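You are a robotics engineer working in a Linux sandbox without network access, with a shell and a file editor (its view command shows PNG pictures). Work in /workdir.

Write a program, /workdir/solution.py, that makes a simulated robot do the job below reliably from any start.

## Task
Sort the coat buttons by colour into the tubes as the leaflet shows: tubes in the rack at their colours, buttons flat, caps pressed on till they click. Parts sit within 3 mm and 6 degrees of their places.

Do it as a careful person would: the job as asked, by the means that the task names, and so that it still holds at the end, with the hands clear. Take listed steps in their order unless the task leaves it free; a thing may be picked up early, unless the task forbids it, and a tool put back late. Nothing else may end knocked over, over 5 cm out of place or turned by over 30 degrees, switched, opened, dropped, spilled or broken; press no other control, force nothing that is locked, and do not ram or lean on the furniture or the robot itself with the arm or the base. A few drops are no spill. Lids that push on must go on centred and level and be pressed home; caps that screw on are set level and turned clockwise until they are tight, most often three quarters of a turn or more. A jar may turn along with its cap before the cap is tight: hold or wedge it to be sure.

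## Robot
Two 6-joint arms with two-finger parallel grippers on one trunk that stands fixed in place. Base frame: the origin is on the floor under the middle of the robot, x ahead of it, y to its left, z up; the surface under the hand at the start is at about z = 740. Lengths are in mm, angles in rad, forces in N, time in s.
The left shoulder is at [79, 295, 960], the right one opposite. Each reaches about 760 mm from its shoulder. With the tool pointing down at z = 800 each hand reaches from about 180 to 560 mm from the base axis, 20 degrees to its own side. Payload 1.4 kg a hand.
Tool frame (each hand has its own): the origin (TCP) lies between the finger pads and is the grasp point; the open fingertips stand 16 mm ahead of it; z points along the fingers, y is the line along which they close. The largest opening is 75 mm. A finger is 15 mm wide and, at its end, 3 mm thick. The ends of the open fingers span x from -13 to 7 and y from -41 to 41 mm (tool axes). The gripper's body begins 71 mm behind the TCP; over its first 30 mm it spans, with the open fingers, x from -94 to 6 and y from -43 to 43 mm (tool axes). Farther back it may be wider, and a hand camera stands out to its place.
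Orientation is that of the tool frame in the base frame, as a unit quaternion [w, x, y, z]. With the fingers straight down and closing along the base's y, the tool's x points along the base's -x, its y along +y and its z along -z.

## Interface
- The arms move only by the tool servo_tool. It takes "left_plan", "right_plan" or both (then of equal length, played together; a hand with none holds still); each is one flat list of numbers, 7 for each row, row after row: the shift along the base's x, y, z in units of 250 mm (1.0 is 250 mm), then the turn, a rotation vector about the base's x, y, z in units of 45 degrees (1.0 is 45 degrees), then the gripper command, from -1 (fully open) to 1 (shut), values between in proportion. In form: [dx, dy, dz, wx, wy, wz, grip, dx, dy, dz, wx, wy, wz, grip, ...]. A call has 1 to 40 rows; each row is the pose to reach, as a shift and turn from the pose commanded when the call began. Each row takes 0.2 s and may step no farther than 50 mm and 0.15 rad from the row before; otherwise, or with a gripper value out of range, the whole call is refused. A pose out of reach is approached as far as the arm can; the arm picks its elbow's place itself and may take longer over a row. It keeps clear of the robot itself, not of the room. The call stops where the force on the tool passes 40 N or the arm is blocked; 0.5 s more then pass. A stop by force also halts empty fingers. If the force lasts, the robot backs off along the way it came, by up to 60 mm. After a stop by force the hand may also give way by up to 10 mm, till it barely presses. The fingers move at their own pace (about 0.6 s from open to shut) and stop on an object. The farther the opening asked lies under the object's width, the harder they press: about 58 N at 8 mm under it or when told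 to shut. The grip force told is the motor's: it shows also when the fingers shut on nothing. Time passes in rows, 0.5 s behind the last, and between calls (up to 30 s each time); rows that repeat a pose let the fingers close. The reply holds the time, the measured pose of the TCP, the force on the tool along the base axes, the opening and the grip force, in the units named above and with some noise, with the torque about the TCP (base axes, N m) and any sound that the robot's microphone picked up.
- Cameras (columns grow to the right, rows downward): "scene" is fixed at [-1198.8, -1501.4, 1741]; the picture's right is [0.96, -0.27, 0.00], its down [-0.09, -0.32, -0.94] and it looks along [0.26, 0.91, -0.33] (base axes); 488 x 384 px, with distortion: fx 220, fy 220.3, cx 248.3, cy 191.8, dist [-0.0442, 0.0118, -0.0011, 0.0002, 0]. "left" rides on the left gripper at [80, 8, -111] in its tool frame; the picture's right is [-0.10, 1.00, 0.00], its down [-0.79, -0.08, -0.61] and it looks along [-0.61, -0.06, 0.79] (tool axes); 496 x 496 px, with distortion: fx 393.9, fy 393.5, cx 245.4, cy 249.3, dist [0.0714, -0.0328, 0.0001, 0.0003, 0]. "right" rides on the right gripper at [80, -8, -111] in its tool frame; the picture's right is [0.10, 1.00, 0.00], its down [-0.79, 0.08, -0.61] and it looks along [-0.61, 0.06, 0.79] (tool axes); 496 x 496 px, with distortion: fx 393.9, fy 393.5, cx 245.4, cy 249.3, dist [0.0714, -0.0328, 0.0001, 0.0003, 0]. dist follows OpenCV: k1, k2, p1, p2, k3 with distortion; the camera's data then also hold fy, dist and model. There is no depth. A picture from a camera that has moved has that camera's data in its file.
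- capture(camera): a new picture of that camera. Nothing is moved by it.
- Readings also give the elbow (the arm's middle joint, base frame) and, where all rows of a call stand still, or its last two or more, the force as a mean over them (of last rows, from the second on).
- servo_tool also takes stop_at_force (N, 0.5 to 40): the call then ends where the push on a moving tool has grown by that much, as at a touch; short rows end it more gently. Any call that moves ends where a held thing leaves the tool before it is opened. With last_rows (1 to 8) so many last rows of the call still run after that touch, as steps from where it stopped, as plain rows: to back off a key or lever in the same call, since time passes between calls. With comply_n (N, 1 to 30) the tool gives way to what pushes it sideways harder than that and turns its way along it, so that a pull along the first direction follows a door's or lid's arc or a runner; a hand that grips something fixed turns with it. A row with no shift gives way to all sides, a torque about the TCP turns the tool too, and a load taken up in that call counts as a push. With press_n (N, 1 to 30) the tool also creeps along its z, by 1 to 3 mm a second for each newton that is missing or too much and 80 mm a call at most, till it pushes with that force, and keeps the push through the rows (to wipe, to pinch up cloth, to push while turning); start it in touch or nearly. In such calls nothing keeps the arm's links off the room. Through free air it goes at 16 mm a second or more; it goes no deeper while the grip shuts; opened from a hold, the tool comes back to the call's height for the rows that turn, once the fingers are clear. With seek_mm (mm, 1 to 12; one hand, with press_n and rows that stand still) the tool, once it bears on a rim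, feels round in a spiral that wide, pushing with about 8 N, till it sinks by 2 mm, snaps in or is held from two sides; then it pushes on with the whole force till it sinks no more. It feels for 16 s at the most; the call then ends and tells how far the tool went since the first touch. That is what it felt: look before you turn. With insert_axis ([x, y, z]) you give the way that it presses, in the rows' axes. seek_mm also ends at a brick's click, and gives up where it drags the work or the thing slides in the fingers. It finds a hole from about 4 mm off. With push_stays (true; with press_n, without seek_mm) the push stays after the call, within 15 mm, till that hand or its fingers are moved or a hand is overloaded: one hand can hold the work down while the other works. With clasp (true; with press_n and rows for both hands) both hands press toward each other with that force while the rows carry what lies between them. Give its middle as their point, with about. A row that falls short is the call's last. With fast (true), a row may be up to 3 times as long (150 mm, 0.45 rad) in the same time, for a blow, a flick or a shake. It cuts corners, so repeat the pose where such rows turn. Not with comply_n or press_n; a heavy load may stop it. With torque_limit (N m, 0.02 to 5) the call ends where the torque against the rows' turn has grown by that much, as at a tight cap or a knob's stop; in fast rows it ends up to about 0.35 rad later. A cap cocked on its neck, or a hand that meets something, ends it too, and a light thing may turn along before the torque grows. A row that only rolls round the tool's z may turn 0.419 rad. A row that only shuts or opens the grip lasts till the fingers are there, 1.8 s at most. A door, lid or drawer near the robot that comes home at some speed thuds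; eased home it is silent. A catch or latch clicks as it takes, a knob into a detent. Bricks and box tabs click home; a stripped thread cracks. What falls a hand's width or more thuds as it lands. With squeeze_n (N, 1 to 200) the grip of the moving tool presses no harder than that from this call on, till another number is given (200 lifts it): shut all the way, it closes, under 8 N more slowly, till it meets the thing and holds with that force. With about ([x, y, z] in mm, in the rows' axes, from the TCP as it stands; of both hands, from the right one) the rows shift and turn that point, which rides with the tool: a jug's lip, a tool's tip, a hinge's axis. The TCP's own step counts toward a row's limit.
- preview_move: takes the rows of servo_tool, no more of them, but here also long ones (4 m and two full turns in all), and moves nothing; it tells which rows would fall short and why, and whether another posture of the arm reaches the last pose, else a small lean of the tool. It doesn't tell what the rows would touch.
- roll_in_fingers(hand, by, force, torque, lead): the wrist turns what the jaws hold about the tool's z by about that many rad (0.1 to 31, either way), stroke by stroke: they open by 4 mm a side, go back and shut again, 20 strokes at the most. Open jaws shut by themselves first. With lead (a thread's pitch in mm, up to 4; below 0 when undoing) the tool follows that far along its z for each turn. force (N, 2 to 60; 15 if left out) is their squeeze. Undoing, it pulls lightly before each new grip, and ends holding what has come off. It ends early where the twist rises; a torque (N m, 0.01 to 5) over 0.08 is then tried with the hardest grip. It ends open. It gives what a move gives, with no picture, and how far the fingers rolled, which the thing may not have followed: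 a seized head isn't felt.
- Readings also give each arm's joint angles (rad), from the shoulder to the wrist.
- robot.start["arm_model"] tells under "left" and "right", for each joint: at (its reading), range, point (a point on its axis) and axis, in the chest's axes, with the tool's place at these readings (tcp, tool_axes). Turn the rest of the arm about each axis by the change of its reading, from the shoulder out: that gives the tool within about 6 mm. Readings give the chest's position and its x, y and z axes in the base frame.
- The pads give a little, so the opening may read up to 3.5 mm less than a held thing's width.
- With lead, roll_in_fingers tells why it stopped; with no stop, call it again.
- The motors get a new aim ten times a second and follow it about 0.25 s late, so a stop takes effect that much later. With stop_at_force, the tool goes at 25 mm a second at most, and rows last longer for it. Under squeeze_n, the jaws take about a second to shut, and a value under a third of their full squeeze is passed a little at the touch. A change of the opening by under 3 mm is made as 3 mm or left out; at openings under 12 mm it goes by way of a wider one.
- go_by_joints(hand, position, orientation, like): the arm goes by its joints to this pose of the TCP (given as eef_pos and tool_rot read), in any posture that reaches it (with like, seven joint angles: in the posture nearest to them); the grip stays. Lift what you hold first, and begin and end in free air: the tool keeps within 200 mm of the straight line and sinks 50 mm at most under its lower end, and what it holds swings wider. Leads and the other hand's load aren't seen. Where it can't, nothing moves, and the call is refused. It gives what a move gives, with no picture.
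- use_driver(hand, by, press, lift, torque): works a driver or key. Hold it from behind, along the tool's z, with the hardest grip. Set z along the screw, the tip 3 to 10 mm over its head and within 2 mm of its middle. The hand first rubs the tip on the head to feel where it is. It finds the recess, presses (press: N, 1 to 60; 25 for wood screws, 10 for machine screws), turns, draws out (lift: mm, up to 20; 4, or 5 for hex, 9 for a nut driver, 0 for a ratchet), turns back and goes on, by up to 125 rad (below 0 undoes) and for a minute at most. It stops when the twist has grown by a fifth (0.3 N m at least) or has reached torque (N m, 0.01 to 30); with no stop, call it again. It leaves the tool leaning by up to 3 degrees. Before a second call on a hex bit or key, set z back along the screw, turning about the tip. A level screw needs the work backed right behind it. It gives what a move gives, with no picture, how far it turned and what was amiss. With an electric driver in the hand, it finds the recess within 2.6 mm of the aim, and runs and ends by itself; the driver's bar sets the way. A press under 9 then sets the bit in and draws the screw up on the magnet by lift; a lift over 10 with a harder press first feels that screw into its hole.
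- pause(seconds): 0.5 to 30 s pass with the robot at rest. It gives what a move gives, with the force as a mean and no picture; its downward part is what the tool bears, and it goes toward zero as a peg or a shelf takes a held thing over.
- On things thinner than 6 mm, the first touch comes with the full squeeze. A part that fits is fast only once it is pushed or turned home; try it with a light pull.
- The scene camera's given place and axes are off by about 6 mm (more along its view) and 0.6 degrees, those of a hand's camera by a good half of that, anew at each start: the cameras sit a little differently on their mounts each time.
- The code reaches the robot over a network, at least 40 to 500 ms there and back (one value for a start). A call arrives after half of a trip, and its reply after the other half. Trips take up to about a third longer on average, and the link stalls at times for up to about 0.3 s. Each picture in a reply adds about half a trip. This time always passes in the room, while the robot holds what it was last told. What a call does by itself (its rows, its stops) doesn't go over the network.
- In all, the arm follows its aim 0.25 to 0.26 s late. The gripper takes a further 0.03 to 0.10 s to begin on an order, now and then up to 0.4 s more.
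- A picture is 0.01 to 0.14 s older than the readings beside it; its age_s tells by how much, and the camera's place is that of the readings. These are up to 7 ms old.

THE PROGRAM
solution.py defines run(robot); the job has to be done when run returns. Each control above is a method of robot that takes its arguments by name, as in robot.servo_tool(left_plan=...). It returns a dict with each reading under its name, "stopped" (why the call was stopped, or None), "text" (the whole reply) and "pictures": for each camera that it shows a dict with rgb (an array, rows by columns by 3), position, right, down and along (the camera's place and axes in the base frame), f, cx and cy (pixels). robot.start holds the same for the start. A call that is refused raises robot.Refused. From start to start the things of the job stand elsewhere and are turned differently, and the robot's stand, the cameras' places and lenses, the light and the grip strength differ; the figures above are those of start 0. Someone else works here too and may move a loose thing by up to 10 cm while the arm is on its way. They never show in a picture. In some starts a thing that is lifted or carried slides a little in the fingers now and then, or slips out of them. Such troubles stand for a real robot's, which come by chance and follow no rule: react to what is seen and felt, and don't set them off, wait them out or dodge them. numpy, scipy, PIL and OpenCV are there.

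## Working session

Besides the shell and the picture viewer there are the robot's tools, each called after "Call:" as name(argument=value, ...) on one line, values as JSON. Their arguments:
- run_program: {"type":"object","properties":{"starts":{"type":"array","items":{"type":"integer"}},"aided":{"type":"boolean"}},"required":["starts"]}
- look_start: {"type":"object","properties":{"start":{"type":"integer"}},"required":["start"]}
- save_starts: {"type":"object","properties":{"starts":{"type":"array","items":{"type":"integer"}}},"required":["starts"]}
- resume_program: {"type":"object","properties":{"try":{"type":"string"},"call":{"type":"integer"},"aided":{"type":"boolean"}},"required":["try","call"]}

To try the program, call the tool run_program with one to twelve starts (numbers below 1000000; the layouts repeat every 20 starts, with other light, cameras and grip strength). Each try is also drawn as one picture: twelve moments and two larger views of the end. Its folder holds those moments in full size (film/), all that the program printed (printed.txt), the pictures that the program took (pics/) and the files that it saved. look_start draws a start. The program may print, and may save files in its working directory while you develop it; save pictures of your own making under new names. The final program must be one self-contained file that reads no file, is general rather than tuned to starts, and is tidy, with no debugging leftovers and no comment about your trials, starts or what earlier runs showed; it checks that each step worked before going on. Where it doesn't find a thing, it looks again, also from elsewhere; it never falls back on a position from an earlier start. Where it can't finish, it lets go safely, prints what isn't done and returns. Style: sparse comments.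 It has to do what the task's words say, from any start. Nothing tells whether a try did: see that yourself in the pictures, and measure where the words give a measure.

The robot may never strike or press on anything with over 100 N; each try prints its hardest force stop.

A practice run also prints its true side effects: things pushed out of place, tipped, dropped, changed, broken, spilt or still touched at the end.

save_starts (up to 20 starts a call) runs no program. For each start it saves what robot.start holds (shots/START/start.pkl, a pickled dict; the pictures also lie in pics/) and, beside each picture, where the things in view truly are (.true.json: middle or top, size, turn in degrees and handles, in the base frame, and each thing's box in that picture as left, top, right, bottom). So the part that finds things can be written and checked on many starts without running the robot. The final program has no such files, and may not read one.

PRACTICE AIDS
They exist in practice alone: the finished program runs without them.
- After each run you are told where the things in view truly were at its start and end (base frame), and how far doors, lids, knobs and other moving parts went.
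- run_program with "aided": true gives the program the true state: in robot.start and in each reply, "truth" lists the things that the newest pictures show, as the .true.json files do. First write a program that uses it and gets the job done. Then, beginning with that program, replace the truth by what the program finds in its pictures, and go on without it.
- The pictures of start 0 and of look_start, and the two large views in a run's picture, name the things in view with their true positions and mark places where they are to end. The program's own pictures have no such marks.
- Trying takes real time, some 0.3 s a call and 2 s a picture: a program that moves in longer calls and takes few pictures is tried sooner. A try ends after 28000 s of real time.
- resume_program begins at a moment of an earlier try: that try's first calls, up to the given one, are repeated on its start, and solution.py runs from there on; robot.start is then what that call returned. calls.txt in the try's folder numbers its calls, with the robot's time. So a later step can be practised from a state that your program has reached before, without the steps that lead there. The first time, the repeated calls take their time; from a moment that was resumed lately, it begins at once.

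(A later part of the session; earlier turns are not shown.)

```bash
cd /workdir && sed -n 620,1180p solution.py
```

```text
    return [(np.r_[origin + pitch * np.array([i, j]), TABLE_Z], room[j, i])
            for j in range(0, 200, 5) for i in range(0, 200, 5)]


class Calibration:
    """Kalman filter over both arms' errors and the rack's place."""

    # joint zeros, joint gains, sag, base play, tool shift, camera turn, stand tilt and height
    SIGMA = np.array([0.04] * 6 + [0.006] * 6 + [0.002, 0.002, 0.01, 0.015] + [0.0008]
                     + [1.5] * 3 + [0.006] * 3 + [0.002, 0.002, 2.0])
    N = len(SIGMA)

    def __init__(self):
        self.x = np.zeros(2 * self.N + 3)
        self.x[[16, 16 + self.N]] = 0.0026
        self.P = spread(*self.SIGMA, *self.SIGMA, 1, 1, 1)

    def errors(self, hand, x=None):
        return (self.x if x is None else x)[hand.index * self.N:(hand.index + 1) * self.N]

    def rack(self, x=None):
        x = self.x if x is None else x
        return np.array([x[-3], x[-2], RACK_Z]), rot(UP * x[-1])

    def forget_rack(self, t, yaw):
        self.x[-3:] = t[0], t[1], yaw
        self.P[-3:], self.P[:, -3:] = 0, 0
        self.P[-3:, -3:] = spread(40, 40, 0.15)

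    def loosen_rack(self):
        self.P[-3:, -3:] += spread(10, 10, 0.1)

    def predict(self, hand, view):
        """Where the rack should appear in this view's frame, and how that depends on the state."""
        def apparent(x):
            p, R = hand.camera(view.q, view.play, self.errors(hand, x))
            t, Q = self.rack(x)
            back = view.R @ R.T
            return view.p + back @ (t - p), back @ Q

        t, R = apparent(self.x)
        H = np.zeros((6, len(self.x)))
        for i in [*range(hand.index * self.N, (hand.index + 1) * self.N), -3, -2, -1]:
            x = self.x.copy()
            x[i] += 1e-4
            t1, R1 = apparent(x)
            H[:, i] = np.r_[t1 - t, rotvec(R1 @ R.T)] / 1e-4
        return t, R, H

    def update(self, hand, view, fit):
        self.P[-3:, -3:] += spread(0.1, 0.1, 0.0005)
        noise = np.linalg.inv(fit.info + np.linalg.inv(spread(50, 50, 50, 0.3, 0.3, 0.3)))
        noise += spread(0.5, 0.5, 0.4, 0.004, 0.004, 0.003)
        before = self.x.copy()
        for _ in range(2):
            t, R, H = self.predict(hand, view)
            surprise = np.r_[fit.t - t, rotvec(fit.R @ R.T)] + H @ (self.x - before)
            gain = self.P @ H.T @ np.linalg.inv(H @ self.P @ H.T + noise)
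            self.x = before + gain @ surprise
        self.P = self.P - gain @ H @ self.P
        self.P = (self.P + self.P.T) / 2


class Hand:
    """One arm. Poses given to it and told by it are the true ones, as far as the calibration knows."""

    MIDDLE = np.array([0, 0.6, 1.2, 1.1, 1.57, 0])
    PLAY = 0.0026
    SLACK = np.array([1.6, 6, 5, 4, 2.4, 2.8]) / 1000  # a joint moves only once its aim leads by more
    STIFFNESS = np.array([80, 80, 80, 10, 10, 10]) * 1000.0  # N mm / rad
    WEIGHT = np.array([1, 1, 0.6, 30, 30, 30])
    DAMPING = spread(40, 40, 40, 20, 20, 10)

    def __init__(self, robot, name, calibration):
        start = robot.start
        self.robot, self.name, self.calibration = robot, name, calibration
        self.index, self.side = (0, 1) if name == "left" else (1, -1)
        self.chain = Chain(start["arm_model"][name], np.array(start["chest position"], float))
        self.q = self.q_aim = self.q_goal = self.chain.rest
        self.play = 0.0  # where the base joint stands in its play, -1 to 1
        self.grip = -1.0
        self.strain = 0.0  # the way asked of it since it last moved
        self.drags = [2.2] * 6  # pushes at which the hand still sank through free air
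        self.white, self.tints = np.ones(3), []
        p, R = self.chain.tcp, self.chain.tool
        self.aim, self.aim_age = (p, R), 0
        self.heard = ""
        eye, axes = self.told_camera(start["pictures"][name])
        self.told_mount = (eye - p) @ R, R.T @ axes
        self.mount_shift, self.tip_pixels = np.zeros(3), ([], [])
        self.calibrated = self.parked = False
        self.held = None  # a part, placed in the tool frame
        self.gripped = None  # where in the tool frame that part is expected
        self.span = None  # the opening with which it is held
        self.source = None  # where it was taken
        self.read(start)

    @staticmethod
    def told_camera(picture):
        axes = np.array([picture["right"], picture["down"], picture["along"]], float).T
        return np.array(picture["position"], float), Rotation.from_matrix(axes).as_matrix()

    def forward(self, q, play=0.0, e=None):
        e = self.calibration.errors(self) if e is None else e
        levers = self.chain.forward(q)[2][2, 1:5] / np.array([60, 100, 200, 200])
        dq = e[:6] + e[6:12] * (q - self.MIDDLE) - np.r_[-e[16] * play, e[12:16] * levers, 0]
        p, R, J = self.chain.forward(q + dq)
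        tilt = rot([e[23], e[24], 0])
        return self.chain.shoulder + tilt @ (p + R @ e[17:20] - self.chain.shoulder) + UP * e[25], tilt @ R, J

    def camera(self, q, play, e=None):
        e = self.calibration.errors(self) if e is None else e
        p, R, _ = self.forward(q, play, e)
        eye, axes = self.told_mount
        turn = rot(e[20:23])
        return p + R @ (TIP + turn @ (eye + self.mount_shift - TIP)), R @ turn @ axes

    def pose(self):
        return self.forward(self.q, self.play)[:2]

    def solve(self, p, R, q=None):
        return self.chain.inverse(p, R, self.q if q is None else q, self.forward)

    def bearing(self, p):
        return np.arctan2(*(p - self.chain.shoulder)[1::-1])

    def guess(self, p):
        return self.MIDDLE + np.r_[-self.side * self.bearing(p), np.zeros(5)]

    def posture(self, p, R, elbow=0.5):
        """Joint angles for this pose with room to spare, or None."""
        q = self.solve(p, R, self.guess(p))
        low, high = self.chain.limits.T
        if q is None or q[2] < elbow or (q < low + 0.08).any() or (q > high - 0.08).any():
            return None
        p, R, _ = self.chain.forward(q)
        eye, body = p + R @ self.told_mount[0], finger_hulls(0)[-1] @ R.T + p
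        body_clear = ((body[:, 0] > STAND_X + 14) | (body[:, 2] > STAND_Z + 10)).all()
        return q if body_clear and (eye[0] > STAND_X + 31 or eye[2] > STAND_Z + 24) else None

    def rows(self, aims):
        p0, R0 = self.aim
        plan = [float(v) for p, R in aims for v in (*(p - p0) / 250, *rotvec(R @ R0.T) / (np.pi / 4), self.grip)]
        return {self.name + "_plan": plan}

    def can_follow(self, postures):
        """Whether the robot would let the arm through these postures."""
        if np.abs(postures[0] - self.q_aim)[[0, 5]].sum() > 2.5:
            postures = [(self.q_aim + postures[0]) / 2] + postures
        try:
            reply = self.robot.preview_move(**self.rows([self.chain.forward(q)[:2] for q in postures]))
        except self.robot.Refused:
            return False
        return not any("fall short" in key for key in reply)

    def note(self, p, R):
        q = self.chain.inverse(p, R, self.q)
        q = self.joints if q is None else q
        self.play = float(np.clip(self.play - (q[0] - self.q[0]) / self.PLAY, -1, 1))
        self.q = q

    def read(self, reply):
        self.reply = reply
        self.joints = np.array(reply[self.name + "_joint angles"])[Chain.JOINTS]
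        w, x, y, z = reply[self.name + "_tool_rot"]
        self.note(np.array(reply[self.name + "_eef_pos"], float), Rotation.from_quat([x, y, z, w]).as_matrix())
        self.width = reply[self.name + "_width"]
        self.heard += str(reply.get("heard", ""))

    def send(self, aims, **options):
        """Play aims, given as readings, one a row; tells why the call was stopped, or None."""
        for first in range(0, len(aims), 40):
            self.read(self.robot.servo_tool(**self.rows(aims[first:first + 40]), **options))
            self.aim = aims[first:first + 40][-1]
            self.aim_age += len(aims[first:first + 40])
            stopped = self.reply["stopped"]
            if stopped or any("out of reach" in key for key in self.reply):
                self.q_aim = self.q_goal = self.q
                self.aim, self.aim_age = self.chain.forward(self.q)[:2], np.inf
                return stopped or "out of reach"
        return None

    def renew_aim(self):
        """Rows count from the robot's aim, which drifts and is only roughly known after a stop: set it outright."""
        p, R = self.aim
        x, y, z, w = Rotation.from_matrix(R).as_quat()
        try:
            self.read(self.robot.go_by_joints(hand=self.name, position=list(p), orientation=[w, x, y, z],
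                                              like=list(self.reply[self.name + "_joint angles"])))
            self.aim_age = np.inf if self.reply["stopped"] else 0
        except self.robot.Refused:
            pass

    def drive(self, targets, stride=40.0, rest=0):
        """Lead the joints' aims through these angles."""
        aims = []
        for q in targets:
            (p0, R0, _), (p1, R1, _) = self.chain.forward(self.q_aim), self.chain.forward(q)
            n = int(np.ceil(max(norm(p1 - p0) / stride, norm(rotvec(R1 @ R0.T)) * 360 / stride,
                                np.abs(q - self.q_aim).max() * 200 / stride, 0.1)))
            aims += [self.chain.forward(self.q_aim + k / n * (q - self.q_aim))[:2] for k in range(1, n + 1)]
            self.q_aim = q
        return self.send(aims + aims[-1:] * rest)

    def angles(self, p, R):
        """Heading and pitch, the heading counted from the arm's bearing so that the wrist turns the free way."""
        return np.array([self.bearing(p) + wrap(heading_of(R) - self.bearing(p)), pitch_of(R)])

    def move(self, p, R):
        """Go straight through free air to this pose, to within some millimetres."""
        p0, R0, _ = self.forward(self.q_goal)
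        first, last = self.angles(p0, R0), self.angles(p, R)
        n = int(max(norm(p - p0) / 75, norm(last - first))) + 1
        targets = []
        for k in np.arange(1, n + 1) / n:
            q = self.solve(p0 + k * (p - p0), attitude(*first + k * (last - first)) if k < 1 else R, self.q_goal)
            if q is not None:
                self.q_goal = q
                targets.append(q)
        if q is None:
            self.q_goal = self.q_aim
            raise Trouble("a pose is out of reach")
        return self.drive(targets, rest=1)

    def focus(self):
        """The point that is steered: the load's foot, or the fingers' ends."""
        return self.held.t if self.held else TIP * [0.5, 0, 1]

    def miss(self, p, R):
        """How far that point is from where this pose would have it."""
        p1, R1 = self.pose()
        return p1 - p + (R1 - R) @ self.focus()

    def step(self, p, R, stride=8.0):
        """A short move that also takes up what the joints' friction has left of the last one."""
        q = self.solve(p, R, self.q_goal)
        if q is None:
            raise Trouble("a pose is out of reach")
        p0, R0, _ = self.forward(self.q_goal)
        _, R1, J = self.forward(self.q, self.play)
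        J[:3] += np.cross(J[3:].T, R1 @ self.focus()).T
        J, miss = J * self.WEIGHT[:, None], np.r_[-self.miss(p0, R0), rotvec(R0 @ R1.T)] * self.WEIGHT
        change = q - self.q_goal + np.linalg.solve(J.T @ J + self.DAMPING, J.T @ miss)
        way = np.sign(change)
        slack = np.maximum(0, self.SLACK - way * (self.q_aim - self.joints))
        change += way * slack * np.minimum(1, np.linalg.norm(J, axis=0) * np.abs(change) / 1.5)
        self.q_goal, before = q, self.miss(p, R)
        stopped = self.drive([self.q_aim + change], stride)
        self.strain = 0.0 if norm(self.miss(p, R) - before) > 0.25 * norm(before) else self.strain + norm(before)
        if self.strain > 32 and not stopped:
            return self.relax() or "it is caught"
        return stopped

    def yielding(self, q, force):
        """How far the joints' aims must lead for the fingertips to push with this force."""
        _, R, J = self.chain.forward(q)
        return force @ (J[:3] + np.cross(J[3:].T, R @ TIP).T) / self.STIFFNESS

    def bearing_down(self):
        """The downward push, friction included, that the aim's lead stands for."""
        give = self.chain.forward(self.q)[2][2] @ self.yielding(self.q, UP)
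        return (self.chain.forward(self.q)[0] - self.aim[0])[2] / give

    def touch(self):
        """The downward push beyond what friction takes."""
        return self.bearing_down() - np.median(self.drags[-25:])

    def relax(self):
        """Take the aim back to the tool, so that it presses no more."""
        self.q_goal, self.strain = self.q, 0.0
        return self.drive([self.q], stride=12.0)

    def set_jaws(self, width):
        self.grip = float(np.clip(1 - 2 * width / MAX_OPENING, -1, 1))

    def jaws(self, width, rows=3, **options):
        self.set_jaws(width)
        return self.send([self.aim] * rows, **options)

    def look(self):
        picture = self.robot.capture(camera=self.name)["pictures"][self.name]
        eye, axes = self.told_camera(picture)
        R = axes @ self.told_mount[1].T
        self.note(eye - R @ self.told_mount[0], R)
        view = View(picture, self.white)
        view.q, view.play = self.q, self.play
        self.place_view(view)
        p, R = view.tool
        margin = 3 if self.mount_shift.any() else 16
        view.free = view.without([hull @ R.T + p for hull in finger_hulls(self.width)], margin)
        return view

    def place_view(self, view):
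        view.p, view.R = self.camera(view.q, view.play)
        view.tool = self.forward(view.q, view.play)[:2]

    def find_fingertips(self, view):
        """Correct the camera's place on the gripper, once each open fingertip has shown thrice at the same pixel."""
        p, R = view.tool
        rows, targets = [], []
        for side, pixels in zip((1, -1), self.tip_pixels):
            tip = p + R @ (TIP + [0, side * (self.width / 2 + 1.1), 0])
            guess = view.project(tip)
            outward = guess - view.project(tip - 10 * R[:, 2] + side * R[:, 1])
            pixel = fingertip_pixel(view, guess, outward / norm(outward))
            pixels += [] if pixel is None else [pixel]
            agreeing = max(([a for a in pixels if norm(a - b) < 0.8] for b in pixels), key=len, default=[])
            if len(agreeing) >= 3:
                ray = view.rays(np.median(agreeing, 0))[0]
                rows.append(np.eye(3) - np.outer(ray, ray) / (ray @ ray))
                targets.append(rows[-1] @ (tip - view.p))
        if len(rows) == 2:
            shift, miss = np.linalg.lstsq(np.vstack(rows), np.concatenate(targets), rcond=None)[:2]
            if norm(shift) < 14 and miss[0] < 1.5:
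                self.mount_shift = shift @ R

    def viewpoint(self, target, distance, pitch, swing=0.0, above=0.36):
        """The pose whose camera has the target at this distance, `above` rad over the picture's middle."""
        eye, axes = self.told_mount
        R = attitude(self.bearing(target) + swing, pitch)
        ray = R @ axes @ np.array([0, -np.sin(above), np.cos(above)])
        return target - distance * ray - R @ eye, R


def grip_pose(t, heading, pitch):
    """The pose that has the fingers' ends about the point t, with their low corner at its height."""
    R = attitude(heading, pitch)
    p = t - R @ np.array([1.5 + 3 * np.clip(pitch / 0.35, -1, 1), 0, 16])
    return np.r_[p[:2], t[2] - min(CORNERS @ R[2])], R


class Job:
    # x, y to the hand's own side, z, heading and pitch of the poses from which the table is looked over
    SURVEY = [(250, 300, 985, 0, 0), (310, 250, 1020, 0, 0.15), (300, 350, 1020, 0, 0.13), (410, 300, 1020, 0, 0.2),
              (265, 240, 1000, -0.1, -0.15), (400, 190, 1020, -0.2, 0.2), (490, 260, 950, 0, 0.35),
              (265, 380, 1000, 0.2, -0.15), (420, 390, 1000, 0, 0.2), (490, 370, 950, 0.1, 0.35),
              (290, 110, 1000, -0.6, 0.05), (400, 70, 1000, -0.5, 0.2)]
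    SWINGS = [0] + [side * 0.3 * k for k in range(1, 7) for side in (1, -1)]
    BACK, FORWARD = -0.28, 0.74  # pitches between which a lying tube is tipped past its balance
    PITCHES = sorted(np.arange(-8, 23) * 0.04, key=lambda pitch: max(pitch, -2.5 * pitch))

    def __init__(self, robot):
        self.robot, self.calibration = robot, Calibration()
        self.hands = [Hand(robot, name, self.calibration) for name in ("left", "right")]
        self.loose = []
        self.in_rack = {}  # colour: how many buttons its tube holds
        self.capped, self.clicked = set(), set()
        self.failures = Counter()
        self.doubts = []

    # The rack

    def hole(self, colour, rack=None):
        t, R = rack or self.calibration.rack()
        return t + R @ HOLES[colour] - UP * HOLE_DEPTH

    def load_hulls(self, hand, view):
        p, R = view.tool
        return [hand.held.kind.hull(p + R @ hand.held.t, R @ hand.held.R)] if hand.held else []

    def see_rack(self, hand, view, widely=False, covered=()):
        """Find the rack in this view and learn from it; gives its pose as this view has it, or None."""
        t, R, H = self.calibration.predict(hand, view)
        hidden = self.load_hulls(hand, view)
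        if widely:
            score, guess, yaw = search_rack(view)
            if score < 0.3:
                return None
            fit = fit_rack_widely(view, guess, yaw, view.without(hidden, 5))
        else:
            hidden += [CAP.hull(self.hole(c, (t, R)) + UP * z, R) for c in (*self.in_rack, *covered) for z in (12, 25)]
            prior = H @ self.calibration.P @ H.T + spread(1.5, 1.5, 1, 0.006, 0.006, 0.008)
            free = view.without(hidden, 3)
            fit = Fit(view, rack_model, t, R, prior, start=10, free=free)
            if fit.share < 0.8:
                nudged = Fit(view, rack_model, t, R, prior + spread(8, 8, 3, 0.02, 0.02, 0.08), 14, free)
                if nudged.share > max(0.75, fit.share + 0.1):
                    fit = nudged
                    self.calibration.loosen_rack()
        if fit.count < 40 or fit.share < 0.65 or not labels_agree(view, fit.t, fit.R):
            return None
        if widely and not (self.calibration.P[-1, -1] < 0.5 and norm(fit.t - t) < 45 and not hand.calibrated):
            self.calibration.forget_rack(fit.t, yaw_of(fit.R))
        self.calibration.update(hand, view, fit)
        p, Q = view.p, view.R
        hand.place_view(view)
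        return view.p + view.R @ Q.T @ (fit.t - p), view.R @ Q.T @ fit.R

    def view_from(self, hand, target, distance, pitch, swing=0.0):
        for more in np.arange(0, 0.7, 0.06):
            p, R = hand.viewpoint(target, distance, pitch + more, swing)
            if hand.posture(p, R) is not None:
                self.travel(hand, p, R)
                return hand.look()
        return None

    def look_over(self, hand, x, y, z, heading, pitch):
        """A view from high up; y and the heading count toward the hand's own side."""
        p, R = np.array([x, hand.side * y, z], float), attitude(hand.side * heading, pitch)
        for _ in range(12):
            if hand.posture(p, R, elbow=0.3) is not None:
                break
            p = p - rot(UP * hand.bearing(p)) @ [6, 0, 6]
        self.travel(hand, p, R)
        view = hand.look()
        view.free = view.without(self.load_hulls(hand, view), 5)
        if not hand.calibrated:
            hand.tints.append(table_white(view))
            hand.white = np.median(hand.tints, 0)
            view.balance(hand.white)
        return view

    def find_rack(self, hand):
        for x, y in ((335, 85), (270, 130), (400, 110), (300, 0)):
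            view = self.look_over(hand, x, y, 1025, -0.66, 0.19)
            score, t, _ = search_rack(view)
            if score < 0.5 or not hand.calibrated:
                view = score > 0.2 and self.view_from(hand, t, 300, 0)
            if view and self.see_rack(hand, view, widely=True):
                return
        raise Trouble("the rack is not to be seen")

    def calibrate(self, hand):
        for pose in self.SURVEY:
            if not hand.mount_shift.any():
                hand.find_fingertips(self.look_over(hand, *pose))
        self.find_rack(hand)
        for distance, pitch, swing in ((250, 0.5, 0), (240, 0.15, 0.7), (240, 0.15, -0.7), (190, 0.3, 0)):
            view = self.view_from(hand, self.calibration.rack()[0], distance, pitch, swing)
            if view and not self.see_rack(hand, view):
                self.find_rack(hand)
        hand.calibrated = True

    # Moving about

    def lowest(self, hand, p, R):
        """Height of the lowest point of the hand and its load in this pose."""
        return p[2] + min(*CORNERS @ R[2], hand.focus() @ R[2])

    def raised(self, hand, p, R):
        """The pose lifted to the carrying height, and drawn in where the arm is too short for that."""
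        p = p + UP * max(0, CARRY_Z - self.lowest(hand, p, R))
        for _ in range(10):
            if hand.solve(p, R, hand.guess(p)) is not None:
                break
            p = p - rot(UP * hand.bearing(p)) @ [4, 0, 0]
        return p, R

    def check(self, hand, stopped):
        if hand.held and hand.width < 0.72 * hand.span:
            hand.send([hand.aim] * 3)
            part, hand.span = hand.held, hand.width
            if part.kind is BUTTON and hand.width > BUTTON.height / 2.5:
                part.t = hand.gripped - 16 * part.R[:, 2]
                raise Trouble(f"the {part} has turned on its edge in the fingers")
            hand.held = None
            hand.jaws(2 * part.kind.radius + 12)  # they may have caught it by its rim where it landed
            raise Trouble(f"the {part} slipped out of the fingers")
        if stopped:
            raise Trouble(f"the {hand.name} arm was stopped: {stopped}")

    def go(self, hand, p, R):
        self.check(hand, hand.move(p, R))

    def step(self, hand, p, R, stride=8.0):
        self.check(hand, hand.step(p, R, stride))

    def lift(self, hand):
        p, R = hand.forward(hand.q_goal)[:2]
        if self.lowest(hand, p, R) < CARRY_Z - 8:
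            p, R = self.raised(hand, p, R)
            stopped = hand.move(p, R)
            if stopped == "out of reach":
                stopped = hand.move(p - rot(UP * hand.bearing(p)) @ [30, 0, 0], R)
            self.check(hand, stopped)
        if hand.aim_age > 120:
            hand.renew_aim()

    def make_way_for(self, hand):
        other = self.hands[1 - hand.index]
        if not other.parked:
            self.park(other)

    def travel(self, hand, p, R):
        """Go to a pose, crossing the table high enough to clear all that stands on it."""
        self.make_way_for(hand)
        hand.parked = False
        self.lift(hand)
        self.go(hand, *self.raised(hand, p, R))
        if self.lowest(hand, p, R) < CARRY_Z - 1:
            self.step(hand, p, R, stride=20.0)

    def park(self, hand):
        self.lift(hand)
        self.go(hand, np.array([200.0, hand.side * 450, 985]), attitude(hand.side * 0.8, 0))
        hand.parked = True

    def come_down(self, hand, p, R, within, height):
        """Near a pose from above, staying the higher the farther off it the hand is; tells whether it got there."""
        for _ in range(16):
            miss = hand.miss(p, R)
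            if (norm(miss[:2]) < within and abs(miss[2]) < height) or hand.touch() > 4.5:
                break
            above = max(0.45 * (miss[2] - 4), min(norm(miss[:2]) - 2 * within, 8), 0)
            self.step(hand, p + UP * above, R)
        miss = hand.miss(p, R)
        return norm(miss[:2]) < 1.5 * within and abs(miss[2]) < 1.6 * height

    def come_to_rest(self, hand, p, R, within, height):
        """Come down to a pose, and anew if the joints creep off it afterwards."""
        for _ in range(3):
            if not self.come_down(hand, p, R, within, height):
                return False
            self.check(hand, hand.send([hand.aim] * 3))
            if abs(hand.miss(p, R)[2]) < 1.4 * height:
                return True
        return self.come_down(hand, p, R, within, height)

    def sink(self, hand, p, R, depth, within, newtons):
        """Step down the upright line through p, to this depth or until the hand bears on something."""
        heights = []
        for _ in range(30):
            miss = hand.miss(p, R)
            off, height = norm(miss[:2]), miss[2]
            heights.append(height)
            stalled = len(heights) > 2 and heights[-3] - height < 0.9
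            if height < -depth or (height < 0 and off > within + 2) or (stalled and hand.touch() > newtons):
                break
            centred = height < 0 or off < within + 0.25 * height
            self.step(hand, p + UP * (height - 2 if centred else max(height, 2.5)), R)
            if hand.miss(p, R)[2] < height - 1.5:
                hand.drags.append(hand.bearing_down())
        return hand.miss(p, R)

    # Loose parts

    def to_do(self, kind):
        if kind is BUTTON:
            return sum(BUTTON_COUNT.values()) - sum(self.in_rack.values())
        return len(COLOURS) - len(self.in_rack if kind is TUBE else self.capped)

    def over_rack(self, t, margin):
        origin, R = self.calibration.rack()
        return (np.abs((t - origin) @ R)[:2] < np.array(RACK_HALF) + margin).all()

    def in_reach(self, t):
        return any(norm((t - hand.chain.shoulder)[:2]) < 630 for hand in self.hands)

    def note_sighting(self, part):
        known = next((old for old in self.loose if old.kind is part.kind and old.may_be(part.colour)
                      and norm((old.t - part.t)[:2]) < 14), None)
        if known is None:
            self.loose.append(part)
            return
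        known.sightings += part.sightings
        known.t = known.t + (part.t - known.t) * part.sightings / known.sightings
        if part.colour == "yellow":
            known.colour = "yellow"

    def survey(self, hand, kinds, wanted):
        """Look over one side of the table, until all that is left to do has been seen from two viewpoints."""
```

```bash
cd /workdir && sed -n 1180,1520p solution.py
```

```text
        """Look over one side of the table, until all that is left to do has been seen from two viewpoints."""
        for x, y, z, heading, pitch in self.SURVEY:
            seen = [part for part in self.loose if part.sightings > 1]
            counts = Counter(part.kind for part in seen)
            if any(map(wanted, seen)) and all(counts[kind] >= self.to_do(kind) for kind in kinds):
                break
            view = self.look_over(hand, x, y, z, heading, pitch)
            middle = view.p + rot(UP * hand.side * heading) @ [220, 0, 0]
            for kind in kinds:
                for part in find_parts(view, kind, middle, 230, [TRAY_Z]):
                    if self.in_reach(part.t) and not self.over_rack(part.t, 5):
                        self.note_sighting(part)

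    def survey_rack(self, kind):
        """Look for parts that have fallen on to the rack, or into an empty hole."""
        bases = [RACK_Z, RACK_Z - HOLE_DEPTH] if kind is TUBE else [RACK_Z]
        for colour in COLOURS:
            for attempt in (1, 2):
                view, rack = self.inspect(self.easiest(self.hole(colour))[0], colour, attempt)
                for part in find_parts(view, kind, self.hole(colour), 58, bases) if rack else []:
                    apart = all(norm((part.t - self.hole(c))[:2]) > kind.radius + 15 for c in self.in_rack)
                    if apart and self.over_rack(part.t, 0):
                        self.note_sighting(part)

    def candidates(self, kind, colour):
        """Loose parts that may be the one wanted, the likeliest first; the table is looked over when none is left."""
        def wanted(part):
            return part.kind is kind and part.may_be(colour)

        def listed(sightings):
            while True:
                parts = [part for part in self.loose if wanted(part) and part.sightings >= sightings]
                if not parts:
                    return
                yield min(parts, key=lambda part: (part.sightings < 2, part.colour != colour))

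        yield from listed(2)
        kinds = (BUTTON,) if kind is BUTTON else (TUBE, CAP)
        for part in self.loose:
            part.sightings *= part.kind not in kinds
        for hand in self.hands[::1 if kind is BUTTON else -1]:
            self.survey(hand, kinds, wanted)
            yield from listed(1)
        self.survey_rack(kind)
        yield from listed(1)

    def free_spot(self, legs, height=0, elbow=None):
        """A bare place on the table that these hands reach with these pitches, or None."""
        hand = legs[0][0]
        for x, y, heading in ((290, 60, -0.5), (350, 120, -0.5), (270, 160, -0.6), (380, 20, -0.5)):
            view = self.look_over(hand, x, y, 1010, heading, 0.1)
            spots = [t for t, room in plain_table(view, np.array([400.0, 0]))
                     if room > 38 and t[0] > 255 and not self.over_rack(t, 45)]
            spots.sort(key=lambda t: max(norm(t - h.chain.shoulder) for h, _ in legs))
            for t in spots[::len(spots) // 25 + 1]:
                if all(any(self.approaches(h, t + UP * height, pitch, elbow)) for h, pitch in legs):
                    return t
        return None

    # Taking a part

    def camera_clears(self, hand, p, R, t):
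        """Whether the camera stays above the rack and the loose parts, and sees the point t past the stand."""
        eye = p + R @ hand.told_mount[0]
        tops = [part.t[2] + part.kind.height for part in self.loose if norm((part.t - eye)[:2]) < 55]
        in_sight = (t[0] - 22 - eye[0]) * (eye[2] - STAND_Z) > (STAND_X - eye[0]) * (eye[2] - t[2]) or eye[0] > STAND_X
        return in_sight and eye[2] - 35 > max(tops + [RACK_Z + 33 if self.over_rack(eye, 30) else TRAY_Z + 8])

    def fingers_clear(self, p, R, width):
        """Whether the fingers, open so wide, stay off the tubes in the rack."""
        shares = np.linspace(0, 1, 8)[:, None, None, None]
        points = np.vstack([(hull + shares * (hull[:, None] - hull)).reshape(-1, 3) for hull in finger_hulls(width)])
        points = points @ R.T + p
        low = points[points[:, 2] < RACK_Z + 34]
        return all((np.hypot(*(low - self.hole(c))[:, :2].T) > CAP.radius - 1).all() for c in self.in_rack)

    def approaches(self, hand, t, pitch, elbow=None, below=8.0, swings=SWINGS):
        """Headings in which the fingers can come down to the point t, each with its postures high and low."""
        elbow = elbow or 1.05 - 0.7 * max(pitch, 0)
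        for swing in swings:
            heading = hand.bearing(t) + swing
            p, R = grip_pose(t, heading, pitch)
            low = hand.posture(p - UP * below, R, elbow + 0.3 * min(1.5, abs(swing)))
            high = None if low is None else hand.posture(p + UP * (CARRY_Z + 10 - t[2]), R, elbow - 0.25)
            if high is not None and self.camera_clears(hand, p, R, t):
                yield heading, high, low

    def heading_to(self, hand, t, pitch, fits=lambda heading: True, **options):
        for heading, high, low in self.approaches(hand, t, pitch, **options):
            if fits(heading):
                self.make_way_for(hand)
                if hand.can_follow([high, low]):
                    return heading
        return None

    def nearest_first(self, t):
        return sorted(self.hands, key=lambda hand: norm(t - hand.chain.shoulder))

    def easiest(self, t):
        """The hand that reaches the point t with the least lean of the fingers, and that pitch."""
        hands = self.nearest_first(t)
        return next(((hand, pitch) for pitch in self.PITCHES for hand in hands if any(self.approaches(hand, t, pitch))),
                    (hands[0], self.PITCHES[-1]))

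    def plan(self, part, goal):
        """The hand, the heading and the least pitch with which a part can be taken and set down level; or None."""
        def room_for_fingers(heading):
            across = attitude(heading, 0)[:, 1] * (part.kind.radius + 8)
            others = [other for other in self.loose if other.sightings > 1
                      and norm((other.t - part.t)[:2]) > other.kind.radius + part.kind.radius - 6]
            return (all(abs(np.sin(heading - blocked)) > 0.5 for blocked in part.blocked)
                    and all(norm((finger - other.t)[:2]) > other.kind.radius + 8
                            for finger in (part.t + across, part.t - across) for other in others)
                    and self.fingers_clear(*grip_pose(start, heading, pitch), 2 * part.kind.radius + 12))

        start, end = (t + UP * part.kind.grip_height for t in (part.t, goal))
        for pitch in self.PITCHES:
            for hand in self.nearest_first(part.t):
                if all(any(self.approaches(hand, t, pitch)) for t in (start, end)):
                    heading = self.heading_to(hand, start, pitch, room_for_fingers)
                    if heading is not None and self.heading_to(hand, end, pitch) is not None:
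                        return hand, heading, pitch
        return None

    def see_again(self, hand, part):
        """Renew a part's place from a close picture and tell its colour; one that is gone is forgotten."""
        view = hand.look()
        if part.kind is BUTTON:
            t = locate_button(view, part.t, np.eye(3), reach=(20, 20))
            colour = None if t is None else colour_of(view, BUTTON, t) or part.colour
        elif part.kind is FALLEN:
            fit = max((fit_fallen_tube(view, part.t + rolled * part.R[:, 1], yaw_of(part.R) + np.array([0, -0.3, 0.3]))
                       for rolled in (0, -14, 14, -28, 28)), key=lambda fit: fit.count)
            t, part.R, colour = fit.t, fit.R, part.colour if fit.share > 0.55 else None
        elif part.base > RACK_Z + 10:
            fit = fit_cocked_cap(view, part.t)
            t, colour = fit.t, part.colour if fit.share > 0.55 else None
        else:
            found = find_parts(view, part.kind, part.t, 22, part.base + np.arange(-9, 10, 3), play=3.0)
            t, colour = (found[0].t, found[0].colour) if found else (None, None)
        if colour:
            part.t = t
        else:
            self.loose.remove(part)
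        return colour

    def feel_floor(self, hand, part, p, R):
        """Touch down beside a button, as pictures don't tell its height finely enough; tells whether that worked."""
        for _ in range(3):
            self.come_down(hand, p + UP * 7, R, within=1.8, height=2.0)
            self.sink(hand, p, R, depth=11, within=2.0, newtons=2.0)
            if hand.touch() > 2.0:
                break
        floor, push = self.lowest(hand, *hand.pose()), hand.touch()
        if abs(floor - part.base) > 10:
            return False
        part.t[2] = floor
        seen = self.see_again(hand, part)
        # Under the touch the arm gives a little more than it reads.
        part.t += push * rot(UP * heading_of(R)) @ [1.2 * np.sin(pitch_of(R)), 0, 0.2]
        hand.relax()
        return bool(seen)

    def lies_well(self, hand, button, tolerance):
        """Whether a gripped button has its widest ring on the pads, and its foot clear of the fingers' ends."""
        p, R = hand.pose()
        t = locate_button(hand.look(), button.t, np.eye(3), reach=(8, 8))
        button.t = button.t if t is None else t
        x, _, z = (button.t + UP * 3.2 - p) @ R - TIP
        clearance = self.lowest(hand, p, R) - button.t[2]
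        return -9 < x < tolerance and z < tolerance and clearance > 1.1 - tolerance

    def grip(self, hand, part, heading, pitch):
        """Shut the fingers on a part, and anew if they hold it poorly; tells whether they have it."""
        kind = part.kind
        for attempt in range(4):
            p, R = grip_pose(part.t + UP * kind.grip_height, heading, pitch)
            if not self.come_to_rest(hand, p, R, within=1.8, height=0.7 if kind is BUTTON else 1.5):
                break
            hand.jaws(0, rows=6, squeeze_n=kind.squeeze)
            spans = -6.5 < hand.width - 2 * kind.radius < 1.5
            if spans and (kind is not BUTTON or self.lies_well(hand, part, 0.2 + 0.25 * attempt)):
                return True
            hand.jaws(2 * kind.radius + 12)
            if not spans:
                break
        return False

    def take(self, part, colour, hand, heading, pitch):
        """Grip a part, if a close look shows it there and of this colour; tells whether it did."""
        def pose(height):
            return grip_pose(part.t + UP * height, heading, pitch)

        kind = part.kind
        hand.set_jaws(2 * kind.radius + 12)
        part.sightings = 0  # should the arm be stopped on its way, the part is not tried again unseen
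        self.travel(hand, *pose(max(50, kind.height + 30)))
        part.sightings = 2
        part.colour, part.sure = self.see_again(hand, part), True
        if part.colour != colour or (kind is FALLEN and abs(np.sin(yaw_of(part.R) - heading)) > 0.25):
            return False
        self.come_down(hand, *pose(max(15, kind.height + 7)), within=2.5, height=3.5)
        if not self.see_again(hand, part):
            return False
        height_known = kind is not BUTTON or self.feel_floor(hand, part, *pose(0))
        if not (height_known and self.grip(hand, part, heading, pitch)):
            hand.relax()
            part.blocked = part.blocked[-1:] + [heading]
            raise Trouble(f"the fingers did not get hold of the {part}")
        self.loose.remove(part)
        p, R = hand.pose()
        hand.gripped, hand.span, hand.source = (part.t - p) @ R * [1, 0, 1], hand.width, part.t
        hand.held = Part(kind, colour, hand.gripped, R.T @ rot(UP * heading))
        return True

    def pick(self, kind, colour, goal):
        """Take a part. One that would need the fingers to lean far is handed on by way of the table."""
        for part in self.candidates(kind, colour):
            plan = self.plan(part, goal)
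            pitch = plan[2] if plan else np.inf
            legs = pitch > 0.5 and [self.easiest(t + UP * kind.grip_height) for t in (part.t, goal)]
            if legs and pitch > 0.1 + max(least for _, least in legs):
                spot = self.free_spot(legs)
                relay = spot is not None and self.plan(part, spot)
                if relay and relay[2] < pitch - 0.1:
                    if not self.take(part, colour, *relay):
                        continue
                    part = self.put_down(relay[0], spot)
                    plan = self.plan(part, goal)
            if plan is None:
                self.loose.remove(part)
            elif self.take(part, colour, *plan):
                return plan[0]
        if kind is TUBE and any(self.stand_up(tube) for tube in islice(self.fallen_tubes(colour), 3)):
            raise Trouble(f"the {colour} tube had fallen over")
        raise Trouble(f"no loose {colour} {kind.name} is to be seen within reach")

    # Setting a part down

    def see_held_button(self, hand, view):
        """Note how far a button has rolled along the fingers' ends; its height in them is known from the touch."""
        held, (p, R) = hand.held, view.tool
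        t = locate_button(view, p + R @ hand.gripped, R @ held.R, reach=(9, 1))
        if t is not None:
            held.t = (t - p) @ R
            colour = colour_of(view, BUTTON, t, R @ held.R)
            if colour and not held.may_be(colour):
                held.colour = colour
                raise Trouble(f"the fingers took a {colour} button that lay under the one wanted")

    def see_held(self, hand, view):
        """Note where a tube or cap is in the fingers; it may have slid or turned."""
        held, (p, R) = hand.held, view.tool
        axes, pads = np.kron(np.eye(2), R @ held.R), np.array([3.0, 0, 13])

        def fit(slide, turn, sigmas, start):
            turned = rot([0, turn, 0])
            t = p + R @ (pads + turned @ (hand.gripped - pads)) - UP * slide
            return Fit(view, held.kind.edges, t,
                       R @ turned @ held.R, axes @ spread(*sigmas) @ axes.T, start, faint=0.55)

        best = fit(0, 0, (1.2, 0.5, 1.2, 0.01, 0.012, 0.01), 3.5)
        if best.share < 0.75:
            moved = max((fit(slide, turn, (3, 0.7, 3, 0.03, 0.15, 0.01), 7)
                         for slide in (0, 4) for turn in (0, -0.2, 0.2)), key=lambda f: f.count)
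            if moved.count > 1.3 * best.count and moved.share > 0.6:
                best, hand.gripped, held.R = moved, (moved.t - p) @ R, R.T @ moved.R
        if best.share > 0.5:
            held.t = (best.t - p) @ R

    def see_tube(self, hand, view, colour, rack):
        prior, free = spread(0.7, 0.7, 0.4, 0.015, 0.015, 0.001), view.without(self.load_hulls(hand, view), 2)
        return Fit(view, seated_tube_edges, self.hole(colour, rack), rack[1], prior, start=2.5, free=free)

    def level_pitch(self, hand):
        up = hand.held.R[:, 2]
        return np.arctan2(-up[0], -up[2])

    def aim(self, hand, colour):
        """Look at the load and its place; gives the middle of the hole's or tube's mouth, or None."""
        view = hand.look()
        rack = self.see_rack(hand, view)
        if rack is None:
            return None
        (self.see_held_button if hand.held.kind is BUTTON else self.see_held)(hand, view)
        mouth = self.hole(colour, rack) + UP * HOLE_DEPTH
        if hand.held.kind is not TUBE:
            fit = self.see_tube(hand, view, colour, rack)
            mouth = fit.t + fit.R[:, 2] * TUBE.height
        return mouth

    def bring(self, hand, colour):
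        """Carry the load to just above its place; gives the mouth's middle and the attitude that has the load level."""
        for _ in range(4):
            top, pitch = self.hole(colour) + UP * TUBE.height, self.level_pitch(hand)
            self.lift(hand)
            heading = self.heading_to(hand, top - UP * 14 * (hand.held.kind is TUBE), pitch, elbow=0.4)
            if heading is None:
                raise Trouble(f"the {hand.held} can't be set down level as it is held")
            R = attitude(heading, pitch)
            self.travel(hand, top + UP * 25 - R @ hand.held.t, R)
            mouth = self.aim(hand, colour)
            if mouth is not None and abs(self.level_pitch(hand) - pitch) < hand.held.kind.tilt:
                self.come_down(hand, mouth + UP * 8 - R @ hand.held.t, R, within=2.0, height=3.0)
                mouth = self.aim(hand, colour)
            if mouth is None:
                self.find_rack(hand)
            elif abs(self.level_pitch(hand) - pitch) < hand.held.kind.tilt:
                return mouth, R
        raise Trouble(f"the place for the {hand.held} is not to be seen")

    def fit_in(self, hand, colour, depth, least, within):
        """Lower the load into or over its place, until a picture shows it at least so deep and so near the middle."""
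        mouth = None
        # Leaning fingers that come to rest on a tube's rim slide ahead on it.
        drift = np.clip(5 * (self.level_pitch(hand) - 0.27), 0, 1.2) * (hand.held.kind is BUTTON)
        for attempt in range(7):
            if mouth is None:
                mouth, R = self.bring(hand, colour)
            ahead = rot(UP * heading_of(R))[:, 0]
            self.sink(hand, mouth - drift * ahead - R @ hand.held.t, R, depth, within=0.7, newtons=1.5 + 0.3 * attempt)
            hand.relax()
            mouth = self.aim(hand, colour)
            if mouth is None or abs(self.level_pitch(hand) - pitch_of(R)) > hand.held.kind.tilt:
                mouth = None
                continue
            p = mouth - R @ hand.held.t
            miss = hand.miss(p, R)
            if -miss[2] > least and norm(miss[:2]) < np.clip(0.9 - 0.55 * miss[2], 0.9, within) + 0.1 * attempt:
                return
            drift = np.clip(drift + 0.3 * np.clip(miss @ ahead, -2, 2), -1.2, 2)
            for _ in range(4):
                if hand.miss(p, R)[2] < 3:
                    self.step(hand, p + miss * [1, 1, 0] + UP * 5, R)
        raise Trouble(f"the {hand.held} does not go into its place")

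    def let_go(self, hand):
        """Open the fingers and draw them up."""
        part, hand.held = hand.held, None
        hand.jaws(2 * part.kind.radius + 12)
        self.lift(hand)
```

```bash
cd /workdir && sed -n 1520,1820p solution.py
```

```text
        self.lift(hand)

    def set_down(self, hand, spot, R):
        """Lower the load on to the table in this attitude and let go; gives where its foot came to be."""
        p = spot - R @ hand.held.t
        self.travel(hand, p + UP * 35, R)
        self.come_down(hand, p + UP * 10, R, within=4.0, height=4.0)
        miss = self.sink(hand, p, R, depth=12, within=5.0, newtons=2.0)
        hand.relax()
        if hand.span < 2 * BUTTON.height:  # a button held on its edge would stay so: push it over
            hand.jaws(20)
            self.step(hand, hand.pose()[0] + 20 * R[:, 1] - 2 * UP, R)
            miss += 17 * R[:, 1]
        self.let_go(hand)
        return spot + miss * [1, 1, 0]

    def attitude_near(self, hand, t, pitch, **options):
        """An attitude in which the fingers can come down to the point t, with about this pitch."""
        self.lift(hand)
        for other in sorted([pitch] + self.PITCHES, key=lambda other: abs(other - pitch)):
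            heading = self.heading_to(hand, t, other, **options)
            if heading is not None:
                return attitude(heading, other)
        raise Trouble(f"a place is out of the {hand.name} hand's reach")

    def put_down(self, hand, spot, swings=SWINGS):
        """Stand the load on the table, as level as the arm allows; gives it as a loose part."""
        held, pitch = hand.held, self.level_pitch(hand)
        R = self.attitude_near(hand, spot + UP * held.kind.grip_height, pitch, elbow=0.35, swings=swings)
        part = Part(held.kind, held.colour, self.set_down(hand, spot, R), rot(UP * yaw_of(R @ held.R)))
        part.sure, part.sightings = True, 2
        self.loose.insert(0, part)
        return part

    # A tube that has fallen over

    def fallen_tubes(self, colour):
        for hand in self.hands[::-1]:
            for x, y, z, heading, pitch in self.SURVEY:
                view = self.look_over(hand, x, y, z, heading, pitch)
                upright = [part.t for part in self.loose if part.kind is TUBE and part.sightings > 1]
                for tube in find_fallen_tubes(view, colour, view.p + rot(UP * hand.side * heading) @ [220, 0, 0], 230):
                    if not self.over_rack(tube.t, 5) and all(norm((tube.t - t)[:2]) > 20 for t in upright):
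                        yield tube

    def plan_fallen(self, tube):
        """A grip across the tube: with the fingers leaning back and its mouth ahead if it can be, else any."""
        middle = tube.t + UP * FALLEN.grip_height
        for pitch, turn in [(self.BACK, 0)] + [(pitch, turn) for pitch in self.PITCHES for turn in (0, np.pi)]:
            for hand in self.nearest_first(middle):
                swing = wrap(yaw_of(tube.R) + turn - hand.bearing(middle))
                heading = self.heading_to(hand, middle, pitch, elbow=0.5, swings=[swing]) if abs(swing) < 2 else None
                if heading is not None:
                    return hand, heading, pitch
        return None

    def stand_up(self, tube):
        """Tip a fallen tube on to its foot by swinging the fingers forward; if need be, move and turn it first."""
        self.loose = [part for part in self.loose if part.kind is not FALLEN] + [tube]
        for _ in range(5):
            plan = tube in self.loose and self.plan_fallen(tube)
            if not plan:
                break
            hand, heading, pitch = plan
            spot = self.free_spot([(hand, self.BACK), (hand, self.FORWARD)], height=15, elbow=0.5)
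            spot = tube.t if spot is None else spot
            if not self.take(tube, tube.colour, *plan):
                continue
            self.lift(hand)
            turn = np.pi * (np.cos(yaw_of(tube.R) - heading) < 0)
            hand.held.R = hand.held.R @ rot(UP * turn)
            heading = self.heading_to(hand, spot + UP * 15, self.FORWARD, elbow=0.35)
            if not turn and pitch <= self.BACK and heading is not None:
                hand.held.t = hand.held.t - hand.held.R[:, 0] * TUBE.height / 2
                self.set_down(hand, spot, attitude(heading, self.FORWARD))
                return True
            ways = self.approaches(hand, spot + UP * FALLEN.grip_height, self.BACK, elbow=0.55)
            swings = [wrap(way[0] + turn - hand.bearing(spot)) for way in ways]
            tube = self.put_down(hand, spot, [swing for swing in swings if abs(swing) < 1.9] + self.SWINGS[::-1])
        return False

    # The steps

    def inspect(self, hand, colour, attempt):
        """A view of a tube's place and the rack's pose in it: from where the hand is, then from elsewhere."""
        if attempt:
            view = self.view_from(hand, self.hole(colour) + UP * 20, 190, 0.4, swing=0.5 * (-1) ** attempt)
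        else:
            view = hand.look()
        rack = view and self.see_rack(hand, view, covered=[colour])
        if view and not rack:
            self.find_rack(hand)
        return view, rack

    def is_seated(self, hand, colour, attempts):
        """Whether a tube stands upright in this hole; one that leans there is pulled upright first."""
        for attempt in attempts:
            view, rack = self.inspect(hand, colour, attempt)
            if rack:
                if self.see_tube(hand, view, colour, rack).share > 0.58:
                    return True
                tube = fit_leaning_tube(view, self.hole(colour, rack))
                offset = tube.t - self.hole(colour, rack) + (tube.R[:, 2] - UP) * TUBE.height
                if tube.share > 0.55 and attempt != attempts[-1]:
                    self.stir(hand, colour, 5.5, offset)
        return False

    def put_tube(self, colour):
        again = (self.put_tube, colour) in self.failures  # a tube that was lost may have fallen into its hole
        if not (again and self.is_seated(self.easiest(self.hole(colour))[0], colour, range(1, 5))):
            hand = self.pick(TUBE, colour, self.hole(colour))
            self.fit_in(hand, colour, depth=8, least=5, within=2.0)
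            self.let_go(hand)
            if not self.is_seated(hand, colour, range(3)):
                raise Trouble(f"the {colour} tube does not stand in its hole")
        self.in_rack[colour] = 0

    def has_landed(self, hand, colour, attempts):
        """Whether one more button lies flat in a tube, by the height at which holes show; None if that is unclear."""
        before = self.in_rack[colour]
        for attempt in attempts:
            view, rack = self.inspect(hand, colour, attempt)
            if rack:
                floor = self.see_tube(hand, view, colour, rack).t + UP * TUBE_FLOOR
                old = find_holes(view, floor + UP * BUTTON.height * (before - 1))[0] if before else 0
                new = find_holes(view, floor + UP * BUTTON.height * before)[0]
                if new > max(0.09, old * (1.2 if attempt else 0.7)):
                    return True
                if attempt and old > max(0.12, 1.5 * new):
                    return False
        return None

    def stir(self, hand, colour, reach, offset=np.zeros(3)):
        """Put the shut fingertips into a tube's mouth, which may be off its place, and move them round that place.

        That rights a leaning tube, and makes a button that stands on its edge fall flat.
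        """
        top, middle = self.hole(colour) + UP * TUBE.height, np.array([-2.5, 0, 5.5])
        R = self.attitude_near(hand, top - UP * 10, 0.3, elbow=0.55)
        self.travel(hand, top + UP * 35 - R @ middle, R)
        _, rack = self.inspect(hand, colour, 0)
        if not rack:
            return
        p = self.hole(colour, rack) + UP * TUBE.height - R @ middle
        hand.jaws(0, rows=5, squeeze_n=20)
        self.come_down(hand, p + offset + UP * (14 + 0.5 * norm(offset)), R, within=1.5, height=2.5)
        miss = self.sink(hand, p + offset, R, depth=0, within=1.5, newtons=1.5)
        for ahead, aside in ((0, 0), (0, 1.4), (1, 0), (0, -1.4), (-1, 0), (0, 0)):
            shift = rot(UP * heading_of(R)) @ [reach * ahead, reach * aside, max(0, miss[2] - 1)]
            for _ in range(3):
                if norm(hand.miss(p + shift, R)) > 1.2:
                    self.step(hand, p + shift, R)
        hand.relax()
        self.lift(hand)
        hand.jaws(40)

    def put_button(self, colour):
        hand = self.pick(BUTTON, colour, self.hole(colour) + UP * TUBE.height)
        fitted = self.attempt(self.fit_in, hand, colour, depth=4, least=-1.5, within=1.7)
        over_tube = norm((hand.pose()[0] - self.hole(colour))[:2]) < 30
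        if fitted:
            self.let_go(hand)
        landed = not hand.held and self.has_landed(hand, colour, range(0 if fitted else 1, 4))
        for reach in (4.0, 5.0, 5.5):
            if landed is None and over_tube:
                self.attempt(self.stir, hand, colour, reach)
                landed = self.has_landed(hand, colour, range(1, 4))
        if landed is None and fitted:
            self.doubts.append(f"a {colour} button was not seen lying flat in its tube")
        elif not landed:
            raise Trouble(f"the {colour} button is not in its tube")
        self.in_rack[colour] += 1

    def see_cap(self, hand, colour, attempt):
        """The middle of the foot of a cap that sits level on this tube, or None; a cocked one counts as loose."""
        view, rack = self.inspect(hand, colour, attempt)
        if not rack:
            return None
        seat = self.hole(colour, rack) + UP * CAP_SEAT
        fit = Fit(view, CAP.edges, seat, np.eye(3), spread(1.5, 1.5, 1.5, 0.06, 0.06, 0.001), start=5, faint=0.55)
        if fit.share > 0.5 and norm(fit.x[:3]) < 2.8 and norm(fit.x[3:5]) < 0.07:
            return fit.t
        fit = fit_cocked_cap(view, seat + 3 * UP)
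        if fit.share > 0.55:
            self.note_sighting(Part(CAP, colour, fit.t, sightings=2))
        return None

    def put_cap(self, colour):
        attempts = (1, 2) if (self.put_cap, colour) in self.failures else ()  # a lost cap may have landed there
        if all(self.see_cap(self.easiest(self.hole(colour))[0], colour, attempt) is None for attempt in attempts):
            hand = self.pick(CAP, colour, self.hole(colour) + UP * CAP_SEAT)
            hand.heard = ""
            self.fit_in(hand, colour, depth=6, least=3.5, within=4.0)
            self.let_go(hand)
            if "snap" in hand.heard:
                self.clicked.add(colour)
        self.capped.add(colour)

    def press_approach(self, top):
        for pitch in np.arange(0.16, 0.9, 0.04):
            for hand in self.nearest_first(top):
                for heading, high, low in self.approaches(hand, top, pitch, elbow=0.55, below=0):
                    self.make_way_for(hand)
                    push = rot(UP * heading) @ [min(0.3, 1.5 * (pitch - 0.16)), 0, -1]
                    if hand.can_follow([high, low, low + hand.yielding(low, 30 * push)]):
                        return hand, attitude(heading, pitch), push
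        raise Trouble("a cap is out of reach")

    def press_cap(self, colour):
        hand, R, push = self.press_approach(self.hole(colour) + UP * (CAP_SEAT + CAP.height))
        hand.set_jaws(60)
        self.travel(hand, self.hole(colour) + UP * (TUBE.height + 35) - R @ TIP, R)
        foot = self.see_cap(hand, colour, 0)
        if foot is None:
            self.capped.remove(colour)
            raise Trouble(f"the {colour} cap is not seen level on its tube")
        p = foot + UP * CAP.height - R @ TIP
        hand.jaws(0, rows=5, squeeze_n=20)
        self.come_down(hand, p + UP * 6, R, within=2.0, height=3.0)
        miss = self.sink(hand, p, R, depth=5, within=2.0, newtons=2.0)
        if abs(miss[2]) > 5 or norm(miss[:2]) > 4:
            hand.relax()
            raise Trouble(f"the {colour} cap was not felt at its place")
        q, start, hand.heard = hand.q, hand.pose()[0], ""
        for newtons in range(8, min(38, 31 + 2 * self.failures[self.press_cap, colour]), 2):
            stopped = hand.drive([q + hand.yielding(q, newtons * push)], stride=10.0)
            ahead, aside, _ = (hand.pose()[0] - start) @ rot(UP * heading_of(R))
            if stopped or "snap" in hand.heard or not -9 < ahead < 3.5 or abs(aside) > 3.5:
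                break
        hand.q_goal = q
        hand.drive([q], stride=15.0)
        self.lift(hand)
        if "snap" not in hand.heard:
            raise Trouble(f"the {colour} cap did not click")
        self.clicked.add(colour)

    def open_steps(self, patience):
        """What is still to do, in the leaflet's order; a step is listed once the steps it needs are done."""
        tubes = [(self.put_tube, c) for c in COLOURS if c not in self.in_rack]
        buttons = [(self.put_button, c) for c in COLOURS if self.in_rack.get(c, 9) < BUTTON_COUNT[c]]
        caps = [(self.press_cap if c in self.capped else self.put_cap, c) for c in COLOURS
                if self.in_rack.get(c, 0) >= BUTTON_COUNT[c] and c not in self.clicked]
        return [step for step in tubes + buttons + caps if self.failures[step] < patience]

    def put_aside(self, hand):
        spot = self.free_spot([(hand, max(0, self.level_pitch(hand)))])
        self.put_down(hand, hand.source if spot is None else spot)

    def lower_in_place(self, hand):
        hand.relax()
        p, R = hand.pose()
        self.sink(hand, p, R, depth=60, within=8.0, newtons=2.0)
        self.sink(hand, hand.pose()[0], R, depth=60, within=8.0, newtons=2.0)

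    def empty_hands(self):
        """Put what is held on a bare spot, else back where it was taken, else on whatever is below it."""
        for hand in self.hands:
            for way, *arguments in ((self.put_aside,), (self.put_down, hand.source), (self.lower_in_place,)):
                if hand.held:
                    self.attempt(way, hand, *arguments)
            if hand.held:
                self.let_go(hand)

    def attempt(self, step, *arguments, **options):
        """Tells whether the step went through."""
        try:
            step(*arguments, **options)
            return True
        except (Trouble, self.robot.Refused) as trouble:
            print(f"Trouble: {trouble}")
            return False

    def prepare(self):
        for hand in self.hands:
            if not hand.calibrated:
                self.calibrate(hand)

    def take_step(self, step, colour):
        self.empty_hands()
        step(colour)

    def report(self):
        missing = [f"the {c} tube is not in the rack" for c in COLOURS if c not in self.in_rack]
        missing += [f"the {c} tube has {self.in_rack.get(c, 0)} of its {n} buttons" for c, n in BUTTON_COUNT.items()
                    if self.in_rack.get(c, 0) != n]
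        missing += [f"the {c} cap has not clicked" for c in COLOURS if c not in self.clicked]
        print("Not done: " + "; ".join(missing + self.doubts) if missing or self.doubts else "Done.")

    def run(self):
        ready = any(self.attempt(self.prepare) for _ in range(3))
        for patience in (5, 7):
            while ready and self.open_steps(patience):
                step = self.open_steps(patience)[0]
                self.failures[step] = 0 if self.attempt(self.take_step, *step) else self.failures[step] + 1
        self.attempt(self.empty_hands)
        self.attempt(self.look_over, self.hands[0], 300, 130, 1020, -0.6, 0.15)
        self.report()


def run(robot):
    Job(robot).run()
```

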